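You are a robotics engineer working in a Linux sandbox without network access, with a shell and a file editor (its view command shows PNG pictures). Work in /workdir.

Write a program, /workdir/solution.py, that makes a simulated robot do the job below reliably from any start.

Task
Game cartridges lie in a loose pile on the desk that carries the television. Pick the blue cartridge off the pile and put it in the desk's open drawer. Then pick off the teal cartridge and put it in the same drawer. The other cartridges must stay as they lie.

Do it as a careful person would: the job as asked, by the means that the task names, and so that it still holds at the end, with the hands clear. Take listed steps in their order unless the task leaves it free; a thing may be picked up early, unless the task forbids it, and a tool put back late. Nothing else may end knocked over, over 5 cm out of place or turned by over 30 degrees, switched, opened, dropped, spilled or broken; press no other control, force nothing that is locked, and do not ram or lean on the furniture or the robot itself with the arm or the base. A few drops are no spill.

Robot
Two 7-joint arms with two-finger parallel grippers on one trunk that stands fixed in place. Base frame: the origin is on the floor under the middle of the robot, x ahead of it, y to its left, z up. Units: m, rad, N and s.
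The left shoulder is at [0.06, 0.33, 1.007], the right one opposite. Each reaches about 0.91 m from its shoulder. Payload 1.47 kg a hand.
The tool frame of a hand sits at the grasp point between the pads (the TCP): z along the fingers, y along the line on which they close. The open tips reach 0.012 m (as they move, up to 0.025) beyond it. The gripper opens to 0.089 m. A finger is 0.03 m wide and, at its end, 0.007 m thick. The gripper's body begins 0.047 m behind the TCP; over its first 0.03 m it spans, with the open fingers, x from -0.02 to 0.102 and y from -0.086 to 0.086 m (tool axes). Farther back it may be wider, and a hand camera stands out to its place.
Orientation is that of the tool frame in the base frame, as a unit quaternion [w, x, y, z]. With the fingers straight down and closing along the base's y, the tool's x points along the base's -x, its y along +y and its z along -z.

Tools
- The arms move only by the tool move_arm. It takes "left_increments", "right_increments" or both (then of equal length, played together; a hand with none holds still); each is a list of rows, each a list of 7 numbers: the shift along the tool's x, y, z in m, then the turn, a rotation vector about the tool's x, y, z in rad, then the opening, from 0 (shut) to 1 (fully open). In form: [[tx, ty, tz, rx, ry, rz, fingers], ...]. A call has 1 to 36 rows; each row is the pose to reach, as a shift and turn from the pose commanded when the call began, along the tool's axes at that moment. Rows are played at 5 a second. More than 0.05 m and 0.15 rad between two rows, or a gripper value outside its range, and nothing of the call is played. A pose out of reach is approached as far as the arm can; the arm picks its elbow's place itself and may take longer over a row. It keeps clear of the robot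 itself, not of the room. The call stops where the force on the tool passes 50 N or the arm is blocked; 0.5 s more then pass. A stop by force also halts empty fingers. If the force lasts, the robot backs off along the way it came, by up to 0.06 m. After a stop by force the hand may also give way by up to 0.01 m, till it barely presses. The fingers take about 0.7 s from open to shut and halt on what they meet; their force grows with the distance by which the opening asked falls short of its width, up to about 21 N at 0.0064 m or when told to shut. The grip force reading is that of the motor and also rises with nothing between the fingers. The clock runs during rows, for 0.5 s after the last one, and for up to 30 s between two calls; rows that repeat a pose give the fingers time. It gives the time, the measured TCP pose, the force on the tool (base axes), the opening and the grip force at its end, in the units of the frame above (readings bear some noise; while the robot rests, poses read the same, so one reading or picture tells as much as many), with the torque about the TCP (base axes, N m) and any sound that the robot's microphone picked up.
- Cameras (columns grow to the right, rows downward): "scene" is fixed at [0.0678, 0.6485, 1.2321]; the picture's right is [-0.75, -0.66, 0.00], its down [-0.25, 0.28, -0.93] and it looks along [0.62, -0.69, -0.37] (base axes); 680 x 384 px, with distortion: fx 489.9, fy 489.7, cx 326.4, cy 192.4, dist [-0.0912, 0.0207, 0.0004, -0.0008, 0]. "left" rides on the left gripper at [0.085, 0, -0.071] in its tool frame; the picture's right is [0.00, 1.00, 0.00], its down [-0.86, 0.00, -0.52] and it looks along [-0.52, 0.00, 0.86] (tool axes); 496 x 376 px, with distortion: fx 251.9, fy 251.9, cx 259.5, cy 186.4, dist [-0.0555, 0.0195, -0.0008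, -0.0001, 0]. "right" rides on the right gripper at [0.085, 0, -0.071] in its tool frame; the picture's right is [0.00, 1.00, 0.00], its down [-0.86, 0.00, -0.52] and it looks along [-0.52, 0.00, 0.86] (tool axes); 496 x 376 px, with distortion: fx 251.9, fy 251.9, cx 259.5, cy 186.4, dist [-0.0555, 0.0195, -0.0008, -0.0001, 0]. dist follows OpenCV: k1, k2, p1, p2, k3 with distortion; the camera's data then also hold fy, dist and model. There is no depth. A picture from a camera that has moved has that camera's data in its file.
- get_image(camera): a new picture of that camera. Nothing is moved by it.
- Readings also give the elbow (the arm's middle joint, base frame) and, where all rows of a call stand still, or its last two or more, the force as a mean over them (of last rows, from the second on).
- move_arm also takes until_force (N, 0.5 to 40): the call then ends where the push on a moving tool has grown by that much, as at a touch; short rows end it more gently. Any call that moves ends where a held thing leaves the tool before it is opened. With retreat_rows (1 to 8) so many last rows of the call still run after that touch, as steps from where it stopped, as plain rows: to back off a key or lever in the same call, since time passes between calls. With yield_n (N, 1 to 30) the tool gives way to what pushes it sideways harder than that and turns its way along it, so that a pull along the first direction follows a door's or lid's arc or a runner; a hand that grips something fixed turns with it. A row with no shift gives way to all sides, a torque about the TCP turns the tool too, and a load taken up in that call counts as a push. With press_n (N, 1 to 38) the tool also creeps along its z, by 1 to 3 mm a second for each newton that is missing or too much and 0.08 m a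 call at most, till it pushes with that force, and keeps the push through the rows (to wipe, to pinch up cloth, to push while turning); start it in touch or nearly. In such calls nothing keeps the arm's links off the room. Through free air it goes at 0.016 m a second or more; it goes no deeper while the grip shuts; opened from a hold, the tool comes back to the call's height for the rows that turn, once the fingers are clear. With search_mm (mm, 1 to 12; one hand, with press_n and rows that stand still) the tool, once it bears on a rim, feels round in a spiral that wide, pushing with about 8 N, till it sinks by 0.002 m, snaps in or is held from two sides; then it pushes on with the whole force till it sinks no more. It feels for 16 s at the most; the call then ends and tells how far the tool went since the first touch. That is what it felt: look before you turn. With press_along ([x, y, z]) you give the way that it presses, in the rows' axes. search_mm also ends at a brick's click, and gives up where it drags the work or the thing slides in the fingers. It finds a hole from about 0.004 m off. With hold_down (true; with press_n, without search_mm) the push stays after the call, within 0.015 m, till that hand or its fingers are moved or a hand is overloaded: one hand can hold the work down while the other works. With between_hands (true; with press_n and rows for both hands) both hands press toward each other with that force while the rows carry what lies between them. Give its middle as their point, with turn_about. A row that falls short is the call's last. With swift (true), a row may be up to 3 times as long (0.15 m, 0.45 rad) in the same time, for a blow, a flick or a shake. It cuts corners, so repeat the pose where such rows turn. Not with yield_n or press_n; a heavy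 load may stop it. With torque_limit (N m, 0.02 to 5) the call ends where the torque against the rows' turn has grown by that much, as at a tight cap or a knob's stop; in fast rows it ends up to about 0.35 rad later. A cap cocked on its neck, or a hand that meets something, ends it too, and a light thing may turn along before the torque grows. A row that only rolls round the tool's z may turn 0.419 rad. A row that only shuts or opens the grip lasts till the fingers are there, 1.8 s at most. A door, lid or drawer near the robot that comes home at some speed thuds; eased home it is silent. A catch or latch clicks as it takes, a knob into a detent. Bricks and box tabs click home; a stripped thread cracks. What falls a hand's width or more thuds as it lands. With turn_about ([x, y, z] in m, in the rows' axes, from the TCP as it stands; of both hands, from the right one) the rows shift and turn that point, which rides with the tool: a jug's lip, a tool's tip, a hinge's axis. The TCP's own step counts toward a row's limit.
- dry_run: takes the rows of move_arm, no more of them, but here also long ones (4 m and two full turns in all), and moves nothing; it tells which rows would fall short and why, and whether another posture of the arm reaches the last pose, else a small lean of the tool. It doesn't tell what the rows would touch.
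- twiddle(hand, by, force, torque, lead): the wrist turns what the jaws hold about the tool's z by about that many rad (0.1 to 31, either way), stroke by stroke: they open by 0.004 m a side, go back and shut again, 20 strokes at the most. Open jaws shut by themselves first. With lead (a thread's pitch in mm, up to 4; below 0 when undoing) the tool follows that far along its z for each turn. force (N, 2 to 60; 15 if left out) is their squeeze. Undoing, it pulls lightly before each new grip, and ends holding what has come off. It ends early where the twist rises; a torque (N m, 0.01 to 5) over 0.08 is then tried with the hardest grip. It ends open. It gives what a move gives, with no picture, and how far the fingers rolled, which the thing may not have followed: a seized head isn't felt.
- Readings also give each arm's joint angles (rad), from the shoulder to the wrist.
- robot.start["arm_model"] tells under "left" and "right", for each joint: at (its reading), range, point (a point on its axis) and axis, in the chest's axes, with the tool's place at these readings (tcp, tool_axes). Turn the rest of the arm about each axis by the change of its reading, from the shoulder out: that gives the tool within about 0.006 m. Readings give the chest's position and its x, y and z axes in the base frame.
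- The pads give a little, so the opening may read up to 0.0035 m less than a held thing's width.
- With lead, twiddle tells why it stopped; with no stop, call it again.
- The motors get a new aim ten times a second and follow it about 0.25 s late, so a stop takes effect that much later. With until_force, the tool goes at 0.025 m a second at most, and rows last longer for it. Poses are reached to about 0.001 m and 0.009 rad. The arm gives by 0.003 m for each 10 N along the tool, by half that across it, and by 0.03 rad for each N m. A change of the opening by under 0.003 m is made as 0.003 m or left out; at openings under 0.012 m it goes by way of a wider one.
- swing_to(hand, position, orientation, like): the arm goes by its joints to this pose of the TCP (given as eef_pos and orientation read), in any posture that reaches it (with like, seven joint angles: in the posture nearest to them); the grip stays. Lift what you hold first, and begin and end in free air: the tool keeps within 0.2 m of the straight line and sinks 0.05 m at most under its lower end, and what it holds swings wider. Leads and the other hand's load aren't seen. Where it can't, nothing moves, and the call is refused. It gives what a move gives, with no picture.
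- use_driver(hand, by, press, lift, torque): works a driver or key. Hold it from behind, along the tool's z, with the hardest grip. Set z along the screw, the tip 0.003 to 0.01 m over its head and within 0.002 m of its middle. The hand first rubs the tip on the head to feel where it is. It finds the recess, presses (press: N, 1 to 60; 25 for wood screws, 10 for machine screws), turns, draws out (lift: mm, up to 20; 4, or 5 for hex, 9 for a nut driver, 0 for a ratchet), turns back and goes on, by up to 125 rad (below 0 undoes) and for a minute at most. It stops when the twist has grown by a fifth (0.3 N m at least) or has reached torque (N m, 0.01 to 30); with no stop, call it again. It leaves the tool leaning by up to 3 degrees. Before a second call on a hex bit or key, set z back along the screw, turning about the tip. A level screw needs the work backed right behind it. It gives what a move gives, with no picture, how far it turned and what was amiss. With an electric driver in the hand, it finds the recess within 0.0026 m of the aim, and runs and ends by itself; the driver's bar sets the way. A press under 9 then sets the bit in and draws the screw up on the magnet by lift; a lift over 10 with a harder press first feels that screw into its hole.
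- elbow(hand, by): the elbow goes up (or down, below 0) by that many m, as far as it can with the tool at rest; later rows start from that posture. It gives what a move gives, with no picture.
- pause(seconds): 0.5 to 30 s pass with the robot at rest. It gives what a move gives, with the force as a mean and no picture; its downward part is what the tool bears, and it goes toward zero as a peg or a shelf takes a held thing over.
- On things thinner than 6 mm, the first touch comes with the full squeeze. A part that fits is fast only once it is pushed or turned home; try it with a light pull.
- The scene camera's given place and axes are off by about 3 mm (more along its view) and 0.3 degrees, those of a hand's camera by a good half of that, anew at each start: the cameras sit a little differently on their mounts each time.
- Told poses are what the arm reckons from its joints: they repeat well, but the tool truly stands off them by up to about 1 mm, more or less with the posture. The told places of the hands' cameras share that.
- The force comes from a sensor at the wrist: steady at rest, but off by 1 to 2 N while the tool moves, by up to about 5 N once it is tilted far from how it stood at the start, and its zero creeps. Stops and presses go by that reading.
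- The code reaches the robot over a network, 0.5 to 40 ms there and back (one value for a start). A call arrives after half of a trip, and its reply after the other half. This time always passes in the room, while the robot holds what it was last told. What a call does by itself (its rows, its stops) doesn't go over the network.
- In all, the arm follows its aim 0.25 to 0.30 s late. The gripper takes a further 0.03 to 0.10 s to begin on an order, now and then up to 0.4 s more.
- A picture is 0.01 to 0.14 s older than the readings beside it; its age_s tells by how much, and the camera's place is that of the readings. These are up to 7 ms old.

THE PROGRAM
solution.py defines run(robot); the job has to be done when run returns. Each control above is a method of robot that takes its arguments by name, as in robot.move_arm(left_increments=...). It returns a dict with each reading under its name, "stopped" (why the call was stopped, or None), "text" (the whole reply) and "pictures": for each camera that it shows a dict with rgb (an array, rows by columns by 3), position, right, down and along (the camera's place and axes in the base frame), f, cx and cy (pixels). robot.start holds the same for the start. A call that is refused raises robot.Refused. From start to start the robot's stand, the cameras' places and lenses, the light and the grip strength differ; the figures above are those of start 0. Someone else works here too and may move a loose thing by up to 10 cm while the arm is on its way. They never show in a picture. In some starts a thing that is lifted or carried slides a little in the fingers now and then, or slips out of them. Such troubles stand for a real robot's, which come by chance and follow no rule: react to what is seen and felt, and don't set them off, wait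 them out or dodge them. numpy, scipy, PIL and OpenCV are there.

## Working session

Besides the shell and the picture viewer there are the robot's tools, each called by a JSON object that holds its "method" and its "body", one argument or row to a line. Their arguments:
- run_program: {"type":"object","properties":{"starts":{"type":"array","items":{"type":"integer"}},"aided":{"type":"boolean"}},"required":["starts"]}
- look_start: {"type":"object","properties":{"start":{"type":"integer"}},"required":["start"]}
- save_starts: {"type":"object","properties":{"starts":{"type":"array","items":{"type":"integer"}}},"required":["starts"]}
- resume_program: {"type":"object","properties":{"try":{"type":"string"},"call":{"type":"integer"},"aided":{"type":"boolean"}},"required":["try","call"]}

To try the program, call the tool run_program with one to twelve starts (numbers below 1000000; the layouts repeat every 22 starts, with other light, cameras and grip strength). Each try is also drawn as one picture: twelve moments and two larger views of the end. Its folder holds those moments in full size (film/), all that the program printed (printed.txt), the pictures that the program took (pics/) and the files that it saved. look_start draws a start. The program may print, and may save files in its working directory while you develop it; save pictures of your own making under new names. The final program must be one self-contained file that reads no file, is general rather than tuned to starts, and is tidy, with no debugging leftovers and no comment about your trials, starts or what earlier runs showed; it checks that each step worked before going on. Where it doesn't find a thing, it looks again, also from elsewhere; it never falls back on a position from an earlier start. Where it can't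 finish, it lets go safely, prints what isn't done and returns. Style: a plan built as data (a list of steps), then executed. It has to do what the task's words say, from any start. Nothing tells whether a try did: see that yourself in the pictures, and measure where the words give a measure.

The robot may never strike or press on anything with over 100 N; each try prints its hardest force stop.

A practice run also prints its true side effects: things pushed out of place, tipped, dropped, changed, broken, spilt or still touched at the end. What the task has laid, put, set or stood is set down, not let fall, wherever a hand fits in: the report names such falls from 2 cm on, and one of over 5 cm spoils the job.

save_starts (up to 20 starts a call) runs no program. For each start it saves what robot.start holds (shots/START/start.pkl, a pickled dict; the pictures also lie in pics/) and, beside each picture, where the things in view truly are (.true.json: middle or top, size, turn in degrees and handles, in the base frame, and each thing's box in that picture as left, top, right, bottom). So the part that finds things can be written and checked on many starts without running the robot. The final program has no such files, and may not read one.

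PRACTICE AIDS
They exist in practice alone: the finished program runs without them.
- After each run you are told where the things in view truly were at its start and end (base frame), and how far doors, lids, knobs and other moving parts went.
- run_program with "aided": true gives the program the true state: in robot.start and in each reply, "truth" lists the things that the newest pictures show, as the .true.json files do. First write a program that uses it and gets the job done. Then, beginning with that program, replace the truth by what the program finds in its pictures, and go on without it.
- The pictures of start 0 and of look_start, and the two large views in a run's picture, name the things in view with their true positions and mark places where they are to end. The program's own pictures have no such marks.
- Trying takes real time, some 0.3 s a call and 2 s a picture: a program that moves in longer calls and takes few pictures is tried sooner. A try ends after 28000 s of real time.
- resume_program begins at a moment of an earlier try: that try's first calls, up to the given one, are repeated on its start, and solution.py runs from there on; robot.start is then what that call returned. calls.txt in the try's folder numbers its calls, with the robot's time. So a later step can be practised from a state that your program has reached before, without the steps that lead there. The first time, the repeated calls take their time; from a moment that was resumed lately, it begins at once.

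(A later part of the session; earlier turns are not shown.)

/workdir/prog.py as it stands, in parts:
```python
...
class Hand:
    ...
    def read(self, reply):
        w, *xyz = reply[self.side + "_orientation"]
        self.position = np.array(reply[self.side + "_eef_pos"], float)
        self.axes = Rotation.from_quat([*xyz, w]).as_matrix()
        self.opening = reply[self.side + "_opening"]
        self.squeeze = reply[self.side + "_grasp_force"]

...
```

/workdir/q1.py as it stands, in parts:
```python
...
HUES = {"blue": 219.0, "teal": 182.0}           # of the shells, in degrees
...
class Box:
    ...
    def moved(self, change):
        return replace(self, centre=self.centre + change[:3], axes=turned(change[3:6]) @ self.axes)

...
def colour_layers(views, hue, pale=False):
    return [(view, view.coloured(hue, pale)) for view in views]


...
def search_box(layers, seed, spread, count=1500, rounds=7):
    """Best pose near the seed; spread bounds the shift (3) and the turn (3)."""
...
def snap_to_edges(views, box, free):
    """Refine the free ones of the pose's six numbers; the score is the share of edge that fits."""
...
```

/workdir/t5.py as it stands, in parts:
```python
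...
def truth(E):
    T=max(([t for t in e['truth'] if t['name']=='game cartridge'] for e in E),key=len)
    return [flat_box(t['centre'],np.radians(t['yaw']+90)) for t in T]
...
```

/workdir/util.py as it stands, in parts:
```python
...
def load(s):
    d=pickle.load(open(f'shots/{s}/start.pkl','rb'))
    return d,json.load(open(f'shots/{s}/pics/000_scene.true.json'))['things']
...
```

```bash
cd /workdir && cat > slides.py <<'E'
import sys,re,glob,numpy as np
for run in sorted(r for p in sys.argv[1:] for r in glob.glob('runs/'+p)):
    L=open(run+'/log.txt').read().splitlines();T=None;out=[];ref=None
    for i,l in enumerate(L):
        if 'TRUE' in l:T=eval(l.split('TRUE')[1])
        m=re.match(r'  \w (pick/take/shut/fingers|pick|put/come_down|put/set_down/lower) t\S+ (\[.*?\]) op (\S+)',l)
        if m:
            if 'TRUE' in L[i+1]:T=eval(L[i+1].split('TRUE')[1])
            p=np.array(eval(m[2]));c,y,t=min(T[:2],key=lambda a:np.linalg.norm(np.array(a[0])-p))
            d=1000*(c[2]-p[2]);h=1000*np.hypot(c[0]-p[0],c[1]-p[1])
            if m[1].endswith('fingers'):ref=d,h,t;out.append('|')
            elif float(m[3])<.065:out.append('LOST')
            else:out.append('%d,%d/%d'%(round(d-ref[0]),round(h-ref[1]),t-ref[2]))
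    s=' '.join(out)
    if re.search(r'-([3-9]|\d\d)|LOST',s):print(run[5:],s)
E
python3 slides.py '009*' '01*'; ls -d runs/009* runs/01* | wc -l
cat > t15.py <<'E'
from bench import *
for run in sorted(glob.glob('runs/009_*')+glob.glob('runs/010_*')):
    L=pickle.load(open(f'{run}/log.pkl','rb'))
    for i,e in enumerate(L):
        if e['tag']=='pick':
            T=truth([e]);k=max((0,1),key=lambda k:T[k].centre[2]);t=T[k];c=list(HUES)[k];v=mk(e);t0=time.time()
            r=search_box(colour_layers([v],HUES[c]),t.moved(np.r_[.003,0,.008,0,.1,0]),[.012,.012,.02,.35,.35,.1],700,8);f=snap_to_edges([v],r,[0,1,2,3,4,5])
            tt=[x for x in e['truth'] if x['name']=='game cartridge'][k]['tilt']
            print(run[5:],i,c,np.round((r.centre-t.centre)*1000,1),np.round((f.centre-t.centre)*1000,1),'slope %.1f %.1f true %d'%(np.degrees(r.slope),np.degrees(f.slope),tt-90),'sc %.2f %.2f'%(r.score,f.score),'%.1fs'%(time.time()-t0))
E
python3 t15.py
```

```text
009_start0 | 0,0/0 -4,-1/-2 -4,0/-2 | -16,0/-10 LOST | 0,-1/0 0,0/0 0,-1/0
010_start10 | 0,0/0 0,0/0 0,0/0 | -15,0/0 -16,0/-1 -15,-1/0
010_start14 | -2,0/2 -4,0/5 -4,0/5 | -1,0/0 -10,-1/6 -10,0/6
010_start5 | 0,0/0 -5,-1/1 -5,0/1
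010_start8 | 0,0/0 -9,0/5 -8,-1/4 | -6,0/0 -10,0/4 -10,-1/3
011_start12 | 0,0/0 -5,0/4 -5,0/3 | 0,-1/0 -3,0/5 -4,0/5
011_start15 | 0,0/0 -1,0/0 -1,0/0 | 0,0/0 -8,1/6 -8,0/6
011_start5 | -14,-1/4 -16,0/10 -14,0/2 | LOST | 0,0/0 -2,0/5 -2,0/5
012_start0 | -16,0/-2 -17,0/0 -16,0/0 | 0,0/0 -1,0/2 -1,1/2
012_start20 | 0,0/0 -2,0/3 -2,0/3 | 0,0/0 -2,1/3 -3,1/3
012_start23 | 0,0/0 -3,1/4 -3,1/4 | LOST | 1,0/0 -7,-3/10 -7,-4/10
012_start24 | 0,1/0 -8,0/4 -7,0/4 | 1,0/0 0,0/0 1,1/0
012_start25 | -1,0/0 0,0/0 0,0/0 | 0,0/0 -3,-1/3 -3,-1/3
012_start27 | 0,0/0 -4,0/2 -3,0/2 | 0,0/0 -9,0/5 -9,0/5
012_start28 | -8,1/3 -11,0/10 -11,1/9 | -8,0/1 -11,0/8 -12,0/7
013_start29 | 0,0/0 -1,-3/3 0,-2/3 | 0,0/0 0,0/0 0,0/0
013_start31 | 0,-1/0 -3,0/2 -4,0/2 | -5,0/2 -10,0/6 -9,0/6
013_start33 | 0,0/0 -26,87/0 | 0,0/0 1,0/0 0,1/0
013_start34 | 0,0/0 -4,1/5 | -1,0/0 -1,0/1 | 0,0/0 -8,-1/9
013_start35 | 0,1/0 -2,-4/0 -2,-4/0 | 0,1/0 0,1/0 0,0/0
014_start36 | -14,0/7 -15,0/13 -15,0/11 | 0,0/0 0,0/0 1,1/0 | 1,0/0 1,0/0 0,0/0
014_start39 | 0,0/0 -2,-4/-1 -2,-5/0 | 0,0/0 0,0/0 0,0/0
37
009_start0 11 blue [-0.4  0.9 -5.6] [-0.8  2.6 -1.5] slope 16.9 4.2 true 0 sc 1.01 0.80 0.1s
009_start0 29 teal [ 0.9 -2.  10.1] [ 0.6 -2.  14.5] slope 13.5 2.3 true -10 sc 0.77 0.69 0.1s
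009_start0 35 teal [ 1.4 -1.5 -6.7] [ 0.1 -2.5  0.9] slope 20.0 1.7 true 0 sc 0.88 0.81 0.1s
009_start1 11 blue [-0.9 -2.3 -6.4] [-1.  -4.3 -2. ] slope 13.4 17.7 true 0 sc 0.99 0.36 0.1s
009_start1 20 teal [-0.9 -2.8 -5.8] [-0.2 -2.1  1.6] slope 8.9 0.4 true 0 sc 0.93 0.80 0.1s
010_start10 16 blue [ 1.5 -2.6 -0.2] [ 2.7 -1.5  0.7] slope 18.4 6.3 true 0 sc 0.84 0.56 0.1s
010_start10 30 teal [ 0.5 -0.3 -0.5] [ 1.4 -1.4  2.9] slope 18.9 2.6 true 0 sc 1.03 0.84 0.1s
010_start13 16 blue [ 0.5  0.9 -7.1] [-0.5  0.5  2.2] slope 15.9 3.6 true 0 sc 0.94 0.86 0.1s
010_start13 25 teal [-0.3 -3.3 -7.4] [-3.4 -5.9 -4.4] slope 13.1 7.9 true 0 sc 0.94 0.35 0.1s
010_start14 16 blue [-0.7  0.8 -7.9] [-2.   0.3 -8.8] slope 17.0 14.5 true 2 sc 0.99 0.30 0.1s
010_start14 30 teal [-0.7 -0.4 -7.5] [-0.   0.2 -0. ] slope 14.5 5.5 true 0 sc 0.94 0.64 0.1s
010_start5 16 blue [ 0.2 -0.1 -7.3] [-1.4  0.9 -4.8] slope 16.0 16.4 true 0 sc 0.90 0.36 0.1s
010_start6 16 blue [-0.9  1.8 -3.9] [-0.6  1.   1.3] slope 17.1 5.0 true 0 sc 0.91 0.81 0.1s
010_start6 30 teal [-2.6  1.1 -4.6] [-2.2  0.3  1.6] slope 14.1 2.6 true 0 sc 0.87 0.86 0.1s
010_start8 16 blue [  0.2   0.6 -10.9] [ 0.3  1.5 -4.2] slope 15.0 8.9 true 0 sc 0.95 0.57 0.1s
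010_start8 30 teal [-1.1 -1.  -4.3] [-0.7  0.3 -2.4] slope 19.7 5.3 true 0 sc 1.03 0.84 0.1s
```

```bash
cd /workdir && cat build.sh && wc -l q*.py
```

```text
cat q1.py q2.py q3.py q4.py > prog.py
cat prog.py dev.py $1 > solution.py
python3 -c "import solution"
  363 q1.py
  102 q2.py
  197 q3.py
  339 q4.py
 1001 total
```

```bash
cd /workdir && cat q3.py q4.py
```

```text
# ---------------------------------------------------------------- the hands

# Outermost points of a hand, in its tool frame: fingers, knuckles, body, connector, camera.
HAND = np.vstack([block((.015,), (-.052, .052), (.012, -.02)),
                  block((-.012, .012), (-.084, .084), (-.04, -.055, -.07)),
                  block((-.026, .026), (-.047, .047), (-.047,)),
                  block((-.04, .04), (-.047, 0, .047), (-.09, -.12, -.15, -.18)),
                  block((-.058,), (-.018, .018), (-.083, -.095, -.108, -.12)),
                  block((.06, .104), (-.025, .025), (-.055, -.09))])


def lowest_corner(opening):
    """Midway between the lowest corners of a leaning hand's fingers, in its tool frame."""
    return np.array([-0.015, 0, tip_reach(opening)])


class Hand:
    def __init__(self, robot, side):
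        self.robot, self.side = robot, side
        self.asked = OPEN
        self.grip = None
        self.unseen = 0.0       # by how much things have felt higher than its camera shows them
        self.read(robot.start)
        model = robot.start["arm_model"][side]
        shoulder, elbow, wrist = np.array(model["point"])[[1, 3, 4]]
        self.shoulder = robot.start["chest position"] + shoulder @ np.array(robot.start["chest axes"])
        self.length = np.linalg.norm(elbow - shoulder) + np.linalg.norm(wrist - elbow)
        self.wrist = np.array(model["tool_axes"]) @ (wrist - model["tcp"])
        way = np.sign(self.shoulder[1])
        self.rest = np.array([0.45, 0.37 * way, 1.15]), leaning(np.radians(-35 * way), np.radians(66))

    def read(self, reply):
        w, *xyz = reply[self.side + "_orientation"]
        self.position = np.array(reply[self.side + "_eef_pos"], float)
        self.axes = Rotation.from_quat([*xyz, w]).as_matrix()
        self.opening = reply[self.side + "_opening"]
        self.squeeze = reply[self.side + "_grasp_force"]

    def slack(self, positions, axes):
        """How much reach the arm has left at these poses."""
        x, y, z = np.moveaxis((positions - self.shoulder) @ axes, -1, 0)
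        return self.length - np.hypot(z + self.wrist[2], np.hypot(x, y) - np.hypot(*self.wrist[:2]))

    def heading_to(self, point):
        return bearing(point - self.shoulder)

    def holds(self):
        return self.grip is not None and abs(self.opening - self.grip.width) < 0.0045 and self.squeeze > 5

    def play(self, path, step, hold=0, **options):
        """Go through the poses of the path; tells why the arm stopped early, if it did."""
        poses, (position, axes) = [], (self.position, self.axes)
        for goal, goal_axes in path:
            turn = Rotation.from_matrix(axes.T @ goal_axes).as_rotvec()
            count = int(max(np.linalg.norm(goal - position) / step, np.linalg.norm(turn) / 0.11)) + 1
            poses += [(position + (goal - position) * part, axes @ turned(turn * part))
                      for part in np.arange(1, count + 1) / count]
            position, axes = goal, goal_axes
        poses += poses[-1:] * hold
        for first in range(0, len(poses), 36):
            rows = [np.r_[(position - self.position) @ self.axes,
                          Rotation.from_matrix(self.axes.T @ axes).as_rotvec(), self.asked / OPEN].tolist()
                    for position, axes in poses[first:first + 36]]
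            reply = self.robot.move_arm(**{self.side + "_increments": rows}, **options)
            self.read(reply)
            if self.grip and not self.holds():
                self.grip = None
                raise Trouble("the cartridge is no longer between the fingers")
            if reply["stopped"]:
                return reply["stopped"]
        return None

    def move(self, *path, step=0.04):
        """Go through free air, and let the arm settle."""
        stopped = self.play(path, step, hold=2)
        if stopped or np.linalg.norm(self.position - path[-1][0]) > 0.012:
            raise Trouble(f"the {self.side} hand didn't get where it should: {stopped or 'out of reach'}")

    def swing(self, position, axes):
        """Go by the joints, high above the furniture, and arrive with the elbow up."""
        if np.allclose(position, self.position, atol=0.005) and np.allclose(axes, self.axes, atol=0.02):
            return
        x, y, z, w = Rotation.from_matrix(axes).as_quat().tolist()
        reply = self.robot.swing_to(hand=self.side, position=position.tolist(), orientation=[w, x, y, z],
                                    like=POSTURE)
        self.read(reply)
        if reply["stopped"]:
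            raise Trouble(f"the {self.side} arm was stopped: {reply['stopped']}")

    def lower(self, position):
        """Go gently towards the position; tells whether something was touched on the way."""
        return bool(self.play([(position, self.axes)], 0.003, until_force=TOUCH))

    def rise(self, height):
        if self.position[2] < height - 0.002:
            self.move((np.r_[self.position[:2], height], self.axes), step=0.03)

    def fingers(self, opening):
        self.asked = min(opening, OPEN)
        self.play([(self.position, self.axes)], 1, hold=4)

    def shut(self, grip):
        self.fingers(grip.width - 0.012)
        self.grip = grip
        if not self.holds():
            raise Trouble(f"the fingers shut to {self.opening:.3f} m without a hold on the cartridge")

    def let_go(self):
        self.grip = None
        self.fingers(OPEN)

    def look(self):
        view = View(self.robot.get_image(camera=self.side)["pictures"][self.side])
        view.position += self.unseen * UP
        view.hide_fingers(self.position, self.axes, self.opening)
        return view

    def viewpoint(self, eye, target, heading):
        """The pose that shows the target from eye, or from as near to it as the arm reaches."""
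        sight = target - eye
        tilt = CAMERA_TILT - 0.09 + np.arctan2(sight @ level(heading), -sight[2])
        axes = leaning(heading, min(tilt, VIEW_TILT))
        position = eye - axes @ CAMERA_PLACE
        for _ in range(3):
            position -= level(self.heading_to(position)) * max(0.008 - self.slack(position, axes), 0)
        return position, axes


# ---------------------------------------------------------------- choosing grips and places

@dataclass
class Grip:
    """How a hand takes a cartridge: heading and tilt in its frame, and where the finger tips go."""
    hand: Hand
    heading: float
    tilt: float
    back: float     # behind the cartridge's middle
    depth: float    # below its top face

    @property
    def width(self):
        return float(np.abs(level(self.heading + np.pi / 2)) @ CARTRIDGE)

    def pose(self, box):
        axes = leaning(self.heading, self.tilt)
        tips = -self.back * level(self.heading) + (THICK / 2 - self.depth) * UP
        return box.points(tips - axes @ lowest_corner(self.width)), box.axes @ axes

    def passes(self, box, support):
        """Whether the parts of the fingers that reach under the cartridge miss its support."""
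        under = self.depth - THICK
        sides = np.outer((-1, 1), (self.width / 2, .044, .052)).ravel()
        ends = np.array([-np.tan(self.tilt), 0, 1 / np.tan(self.tilt)]) * under - self.back
        wedge = block(ends, sides, (-THICK,)) @ turned(self.heading * UP).T
        return support.distance(box.points(wedge)).min() > 0.006

    def room(self, drawer, box):
        """The least of what is to spare in reach and round the hand."""
        position, axes = self.pose(box)
        return min(self.hand.slack(position, axes) + 0.006, drawer.room(position + HAND @ axes.T), ENOUGH)

    def drawback(self):
        """Tells grips of equal room apart: across the width, moderately tilted and central is best."""
        return (self.width - CARTRIDGE[1]) * 4 + abs(self.tilt - 0.68) * 0.005 + self.back * 0.2


def grips(hands, box, backs, depth):
    for hand, heading, tilt, back in product(hands, np.arange(4) * np.pi / 2, TILTS, backs):
        if abs(wrap(box.yaw + heading - hand.heading_to(box.centre))) < 1.2:
            yield Grip(hand, heading, tilt, back, depth)


def place_in(drawer, grip, others, pile):
    """The room at, and the pose of, the best place in the drawer: it fills from the far end."""
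    height = drawer.floor + max(THICK, grip.depth) - THICK / 2
    across, inward = (np.arange(-half + .04, half - .04, step) for half, step in zip(drawer.half, (.01, .005)))
    centres = drawer.middle + block(across, inward, (height,)) @ drawer.axes.T
    places = []
    for heading in grip.hand.heading_to(drawer.middle) + np.radians(np.arange(-60, 61, 10)):
        box = flat_box(np.zeros(3), heading - grip.heading)
        position, axes = grip.pose(box)
        points = centres[:, None] + np.vstack([position + HAND @ axes.T, box.points(outline(CARTRIDGE, 0, 4))])
        room = np.min([drawer.room(points), grip.hand.slack(centres + position, axes) + 0.006]
                      + [other.distance(points).min(1) for other in others], 0).clip(max=ENOUGH)
        merit = room + 0.01 * np.linalg.norm(centres - pile, axis=1)
        best = merit.argmax()
        places.append((merit[best], room[best], replace(box, centre=centres[best])))
    return max(places, key=lambda place: place[0])[1:]


def across_corner(support, grip):
    """Where the gripped cartridge lies across the support's nearest corner, along the diagonal."""
    corners = support.points(block((-.5, .5), (-.5, .5), (0,)) * CARTRIDGE)
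    heading = bearing(support.centre - min(corners, key=np.linalg.norm))
    return flat_box(support.centre - OVERHANG * level(heading) + THICK * UP, heading - grip.heading)


# ---------------------------------------------------------------- the job

class Job:
    """The steps, and what they have found out so far."""

    def __init__(self, robot):
        self.robot = robot
        self.hands = [Hand(robot, side) for side in ("left", "right")]
        self.hand = None        # the one that is away from its rest
        self.glances = cycle(GLANCES)
        self.views = []         # of the whole room
        self.pile = self.drawer = None
        self.boxes = {}         # by colour: where the cartridges were last seen or laid
        self.eased = dict.fromkeys(HUES, 0)
        self.blocked = []       # headings at which the fingers have met something
        self.seen_by = self.support = self.taken_from = self.place = None

    # -- moving about

    def clear_height(self):
        return self.pile[2] + 0.06

    def use(self, hand, point):
        """Bring this hand out over the point, once the other has gone to its rest."""
        if self.hand is not hand:
            self.withdraw()
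            self.hand = hand
            over = np.r_[point[:2], self.pile[2]]
            hand.swing(*hand.viewpoint(over + 0.25 * UP - 0.04 * level(hand.heading_to(point)), over,
                                       hand.heading_to(point)))
        return hand

    def nearest_hand(self, point):
        return self.use(min(self.hands, key=lambda hand: np.linalg.norm(point - hand.shoulder)), point)

    def withdraw(self):
        if self.hand:
            self.hand.rise(self.clear_height() + 0.07)
            self.hand.swing(*self.hand.rest)
            self.hand = None

    def come_down(self, position, axes, gap):
        """Go over the pose, then straight down till the gap is left."""
        above = np.r_[position[:2], max(self.clear_height(), position[2] + gap)], axes
        self.hand.move(above, above, (position + gap * UP, axes), step=0.03)

    def recover(self):
        """After a trouble: lay back what is held, open the fingers and go to rest."""
        hand = self.hand
        if hand is None:
            return
        with suppress(Trouble):
            if hand.holds():
                hand.rise(self.clear_height())
                self.come_down(*self.taken_from, 0.03)
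        with suppress(Trouble):
            if hand.holds():
                hand.lower(hand.position - 0.25 * UP)
        hand.let_go()
        self.withdraw()

    # -- looking

    def survey(self, hue):
        """Look over the room from the hands' rests, another way each time, until such a cartridge shows."""
        self.withdraw()
        for aside, steeper in islice(self.glances, len(GLANCES)):
            self.views = [View(self.robot.get_image(camera="scene")["pictures"]["scene"])]
            for hand in self.hands:
                position, axes = hand.rest
                hand.swing(position, turned(aside * UP) @ axes @ turned([0, -steeper, 0]))
                self.views.append(hand.look())
            box = spot_cartridge(self.views, hue)
            if box:
                return box
        return None

    def close_views(self, point):
        """Two views from above the point and one from the robot's side of it."""
        hand = self.nearest_hand(point)
        hand.rise(self.clear_height())
        heading = hand.heading_to(point)
        over = np.r_[point[:2], max(point[2], self.drawer.top + 0.02)]
        eyes = np.array([(-.12, 0, .19), (-.025, .035, .2), (-.025, -.035, .2)]) @ turned(heading * UP).T
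        views = []
        for eye in eyes:
            hand.move(hand.viewpoint(over + eye, point, heading))
            views.append(hand.look())
        return views

    def guesses(self, colour):
        """Where to look for a cartridge, the likeliest place first."""
        drawer = self.drawer
        if colour in self.boxes:
            yield self.boxes[colour].centre
        yield self.pile
        for across in (-0.45, 0.45):
            yield drawer.middle + across * drawer.half[0] * drawer.axes[:, 0] + drawer.floor * UP
        box = self.survey(HUES[colour])
        if box:
            yield box.centre

    def locate(self, colour):
        """Measure the cartridge wherever it lies; gives the views that show it."""
        hue = HUES[colour]
        for point in self.guesses(colour):
            views = self.close_views(point)
            box = measure_cartridge(views, hue, flat_box(point, 0))
            rough = None if box else spot_cartridge(views, hue)
            if rough:
                views = self.close_views(rough.centre)
                box = measure_cartridge(views, hue, rough)
            if box:
                self.boxes[colour], self.seen_by = box, self.hand
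                return views
        raise Trouble(f"the {colour} cartridge is nowhere to be seen")

    def confirm(self, colour):
        """One more look from where the hand is: the cartridge must still lie there."""
        box = follow_cartridge(self.hand.look(), HUES[colour], self.boxes[colour])
        if box is None:
            raise Trouble(f"the {colour} cartridge isn't where it was")
        self.boxes[colour] = box

    # -- gripping

    def in_drawer(self, colour):
        return self.drawer.holds(self.boxes[colour])

    def merit(self, grip, box, room):
        """Of a grip with this much room; one along a line where the fingers were blocked comes last."""
        blocked = sum(abs(wrap(box.yaw + grip.heading - heading, np.pi)) < 0.4 for heading in self.blocked)
        return room - grip.drawback() - 0.05 * blocked

    def deep_grips(self, colour):
        """The grips whose fingers pass the whole edge, clear of a support that has come well into view."""
        box = self.boxes[colour]
        if not self.eased[colour] or self.support.score < 0.4:
            return []
        return [grip for grip in grips(self.hands, box, (.008, .014, .02), DEEP)
                if grip.passes(box, self.support) and grip.room(self.drawer, box) > 0.008]

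    def feel_top(self, colour, grip):
        """Touch the cartridge's top with half-shut fingers, to know its height exactly."""
        hand, box = self.hand, self.boxes[colour]
        hand.fingers(OPEN / 2)
        position, axes = replace(grip, depth=0).pose(box)
        position = position + axes @ (lowest_corner(grip.width) - lowest_corner(hand.opening))
        hand.move((position + 0.014 * UP, axes), step=0.02)
        if not hand.lower(position - 0.010 * UP):
            raise Trouble(f"the fingers don't feel the {colour} cartridge")
        top = (hand.position + hand.axes @ lowest_corner(hand.opening))[2] + 0.0005
        error = top - THICK / 2 - box.centre[2]
        if abs(error) > 0.009:
            raise Trouble(f"the {colour} cartridge isn't at the height at which it was seen")
        self.seen_by.unseen += error
        self.boxes[colour] = replace(box, centre=box.centre + error * UP)
        if self.support:
            self.support = replace(self.support, centre=self.support.centre + error * UP)
        hand.rise(hand.position[2] + 0.006)
        hand.fingers(OPEN)

    def take(self, colour, grip):
        hand = self.use(grip.hand, self.boxes[colour].centre)
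        self.come_down(*grip.pose(self.boxes[colour]), 0.04)
        self.confirm(colour)
        if grip.depth < THICK and self.boxes[colour].flat:
            self.feel_top(colour, grip)
        position, axes = grip.pose(self.boxes[colour])
        hand.move((position + (grip.depth + 0.002) * UP, axes), step=0.02)
        if hand.lower(position):
            self.blocked.append(self.boxes[colour].yaw + grip.heading)
            raise Trouble(f"the fingers meet something beside the {colour} cartridge")
        self.confirm(colour)
        hand.shut(grip)
        self.taken_from = hand.position, hand.axes

    def set_down(self, position):
        hand = self.hand
        if not hand.lower(position - 0.008 * UP) or hand.position[2] - position[2] > 0.016:
            raise Trouble("nothing bears the cartridge at the height expected")
        hand.let_go()
        hand.rise(self.clear_height())

    # -- the steps

    def get_ready(self):
        for hand in self.hands:
            hand.rise(hand.rest[0][2])
            hand.swing(*hand.rest)

    def find_pile(self):
        box = self.survey(HUES["blue"])
        if box is None:
            raise Trouble("no blue cartridge is in view")
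        self.pile = box.centre

    def find_drawer(self):
        middle, angle = spot_drawer(self.views, self.pile)
        hand = self.nearest_hand(middle)
        heading = hand.heading_to(middle)
        heading += wrap(angle - heading, np.pi / 2)
        eyes = np.array([(-.08, .07, .38), (-.08, -.07, .38), (.03, 0, .38)]) @ turned(heading * UP).T
        hand.rise(self.clear_height() + 0.07)
        views = []
        for eye in eyes:
            hand.swing(*hand.viewpoint(middle + eye, middle, heading))
            views.append(hand.look())
        self.drawer = measure_drawer(views, middle, angle)

    def feel_floor(self):
        """Lower an empty hand into the drawer, where the first cartridge is to go."""
        drawer = self.drawer
        trials = [Grip(hand, 0, TILTS[2], 0.008, DEEP) for hand in self.hands]
        room, place, grip = max(((*place_in(drawer, grip, [], self.pile), grip) for grip in trials),
                                key=lambda trial: trial[0])
        if room < 0.005:
            raise Trouble("neither hand has room in the drawer")
        hand = self.use(grip.hand, place.centre)
        position, axes = grip.pose(place)
        self.come_down(position, axes, USUAL_DEPTH)
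        touched = hand.lower(position - 0.04 * UP)
        floor = (hand.position + hand.axes @ lowest_corner(hand.opening))[2]
        hand.rise(self.clear_height())
        if not touched or floor > drawer.rim - 0.04:
            raise Trouble("the drawer's floor isn't where it should be")
        drawer.floor = floor

    def find(self, colour):
        views = self.locate(colour)
        box, self.support = self.boxes[colour], None
        if box.flat and box.centre[2] > self.drawer.top + 0.75 * THICK:
            self.support = measure_support(views, box)

    def ease_out(self, colour):
        """Lay the cartridge across a corner of its support, till the fingers have room beside it."""
        box, drawer = self.boxes[colour], self.drawer
        if self.support is None or self.deep_grips(colour) or self.eased[colour] >= EASINGS:
            return
        grip = max(grips(self.hands, box, (0,), SHALLOW), key=lambda grip: self.merit(
            grip, box, min(grip.room(drawer, box), grip.room(drawer, across_corner(self.support, grip)))))
        self.take(colour, grip)
        self.eased[colour] += 1
        hand = self.hand
        place = across_corner(self.support, grip)
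        position, axes = grip.pose(place)
        lift = 0.008 * UP
        hand.move((hand.position + lift, hand.axes), (position + lift, hand.axes), (position + lift, axes),
                  step=0.015)
        self.boxes[colour] = place
        self.set_down(position)
        self.find(colour)

    def pick(self, colour):
        """Take the cartridge with the best grip that also fits into the drawer, and lift it."""
        box, drawer = self.boxes[colour], self.drawer
        options = self.deep_grips(colour) if self.support else list(grips(self.hands, box, (0,), FULL))
        if not options and self.eased[colour] < EASINGS:
            raise Trouble(f"the fingers have no room beside the {colour} cartridge")
        stowed = [self.boxes[other] for other in self.boxes if self.in_drawer(other)]
        choices = []
        for grip in options or grips(self.hands, box, (0,), SHALLOW):
            room, place = place_in(drawer, grip, stowed, self.pile)
            room = min(room, grip.room(drawer, box))
            if room > 0.005:
                choices.append((self.merit(grip, box, room), grip, place))
        if not choices:
            raise Trouble(f"neither hand can bring the {colour} cartridge into the drawer")
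        _, grip, self.place = max(choices, key=lambda choice: choice[0])
        self.take(colour, grip)
        hand = self.hand
        inward = 0.35 * (self.support.centre - box.centre) * [1, 1, 0] if self.support else 0
        hand.move((hand.position + 0.012 * UP, hand.axes),
                  (np.r_[hand.position[:2], self.clear_height()] + inward, hand.axes), step=0.02)

    def put(self, colour):
        position, axes = self.hand.grip.pose(self.place)
        self.come_down(position, axes, 0.02)
        self.boxes[colour] = self.place
        self.set_down(position)

    def check(self, colour):
        self.locate(colour)
        if not self.in_drawer(colour):
            raise Trouble(f"the {colour} cartridge doesn't lie in the drawer")


@dataclass
class Step:
    text: str
    action: str                 # a method of Job
    arguments: tuple = ()
    again_from: str = ""        # the step to go back to if this one fails; by default itself
    unless: str = ""            # a method of Job that tells when the step is needless


def make_plan():
    plan = [Step("bring the hands into position", "get_ready"),
            Step("find the pile", "find_pile"),
            Step("find the open drawer", "find_drawer", (), "find the pile"),
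            Step("feel the drawer's floor", "feel_floor", (), "find the pile")]
    for colour in HUES:
        it = f"the {colour} cartridge"
        plan += [Step(f"find {it}", "find", (colour,)),
                 Step(f"ease {it} out", "ease_out", (colour,), f"find {it}", "in_drawer"),
                 Step(f"pick {it} off the pile", "pick", (colour,), f"find {it}", "in_drawer"),
                 Step(f"put {it} in the drawer", "put", (colour,), f"find {it}", "in_drawer"),
                 Step(f"see that {it} lies in the drawer", "check", (colour,), f"find {it}")]
    plan += [Step("see that the blue cartridge is still there", "check", ("blue",), "find the blue cartridge"),
             Step("take the hands clear", "withdraw")]
    return plan


def execute(plan, job):
    """Run the steps, going back after a trouble; gives those that are left undone."""
    failures = (Trouble, job.robot.Refused)
    texts = [step.text for step in plan]
    tries = Counter()
    index = 0
    while index < len(plan) and tries[index] < TRIES:
        step = plan[index]
        try:
            if not (step.unless and getattr(job, step.unless)(*step.arguments)):
                getattr(job, step.action)(*step.arguments)
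            index += 1
        except failures as trouble:
            print(f"Could not {step.text}: {trouble}.")
            with suppress(*failures):
                job.recover()
            index = texts.index(step.again_from or step.text)
            tries[index] += 1
    return texts[index:]


def run(robot):
    undone = execute(make_plan(), Job(robot))
    print("Not done: " + "; ".join(undone) + "." if undone else "Both cartridges lie in the drawer.")
```

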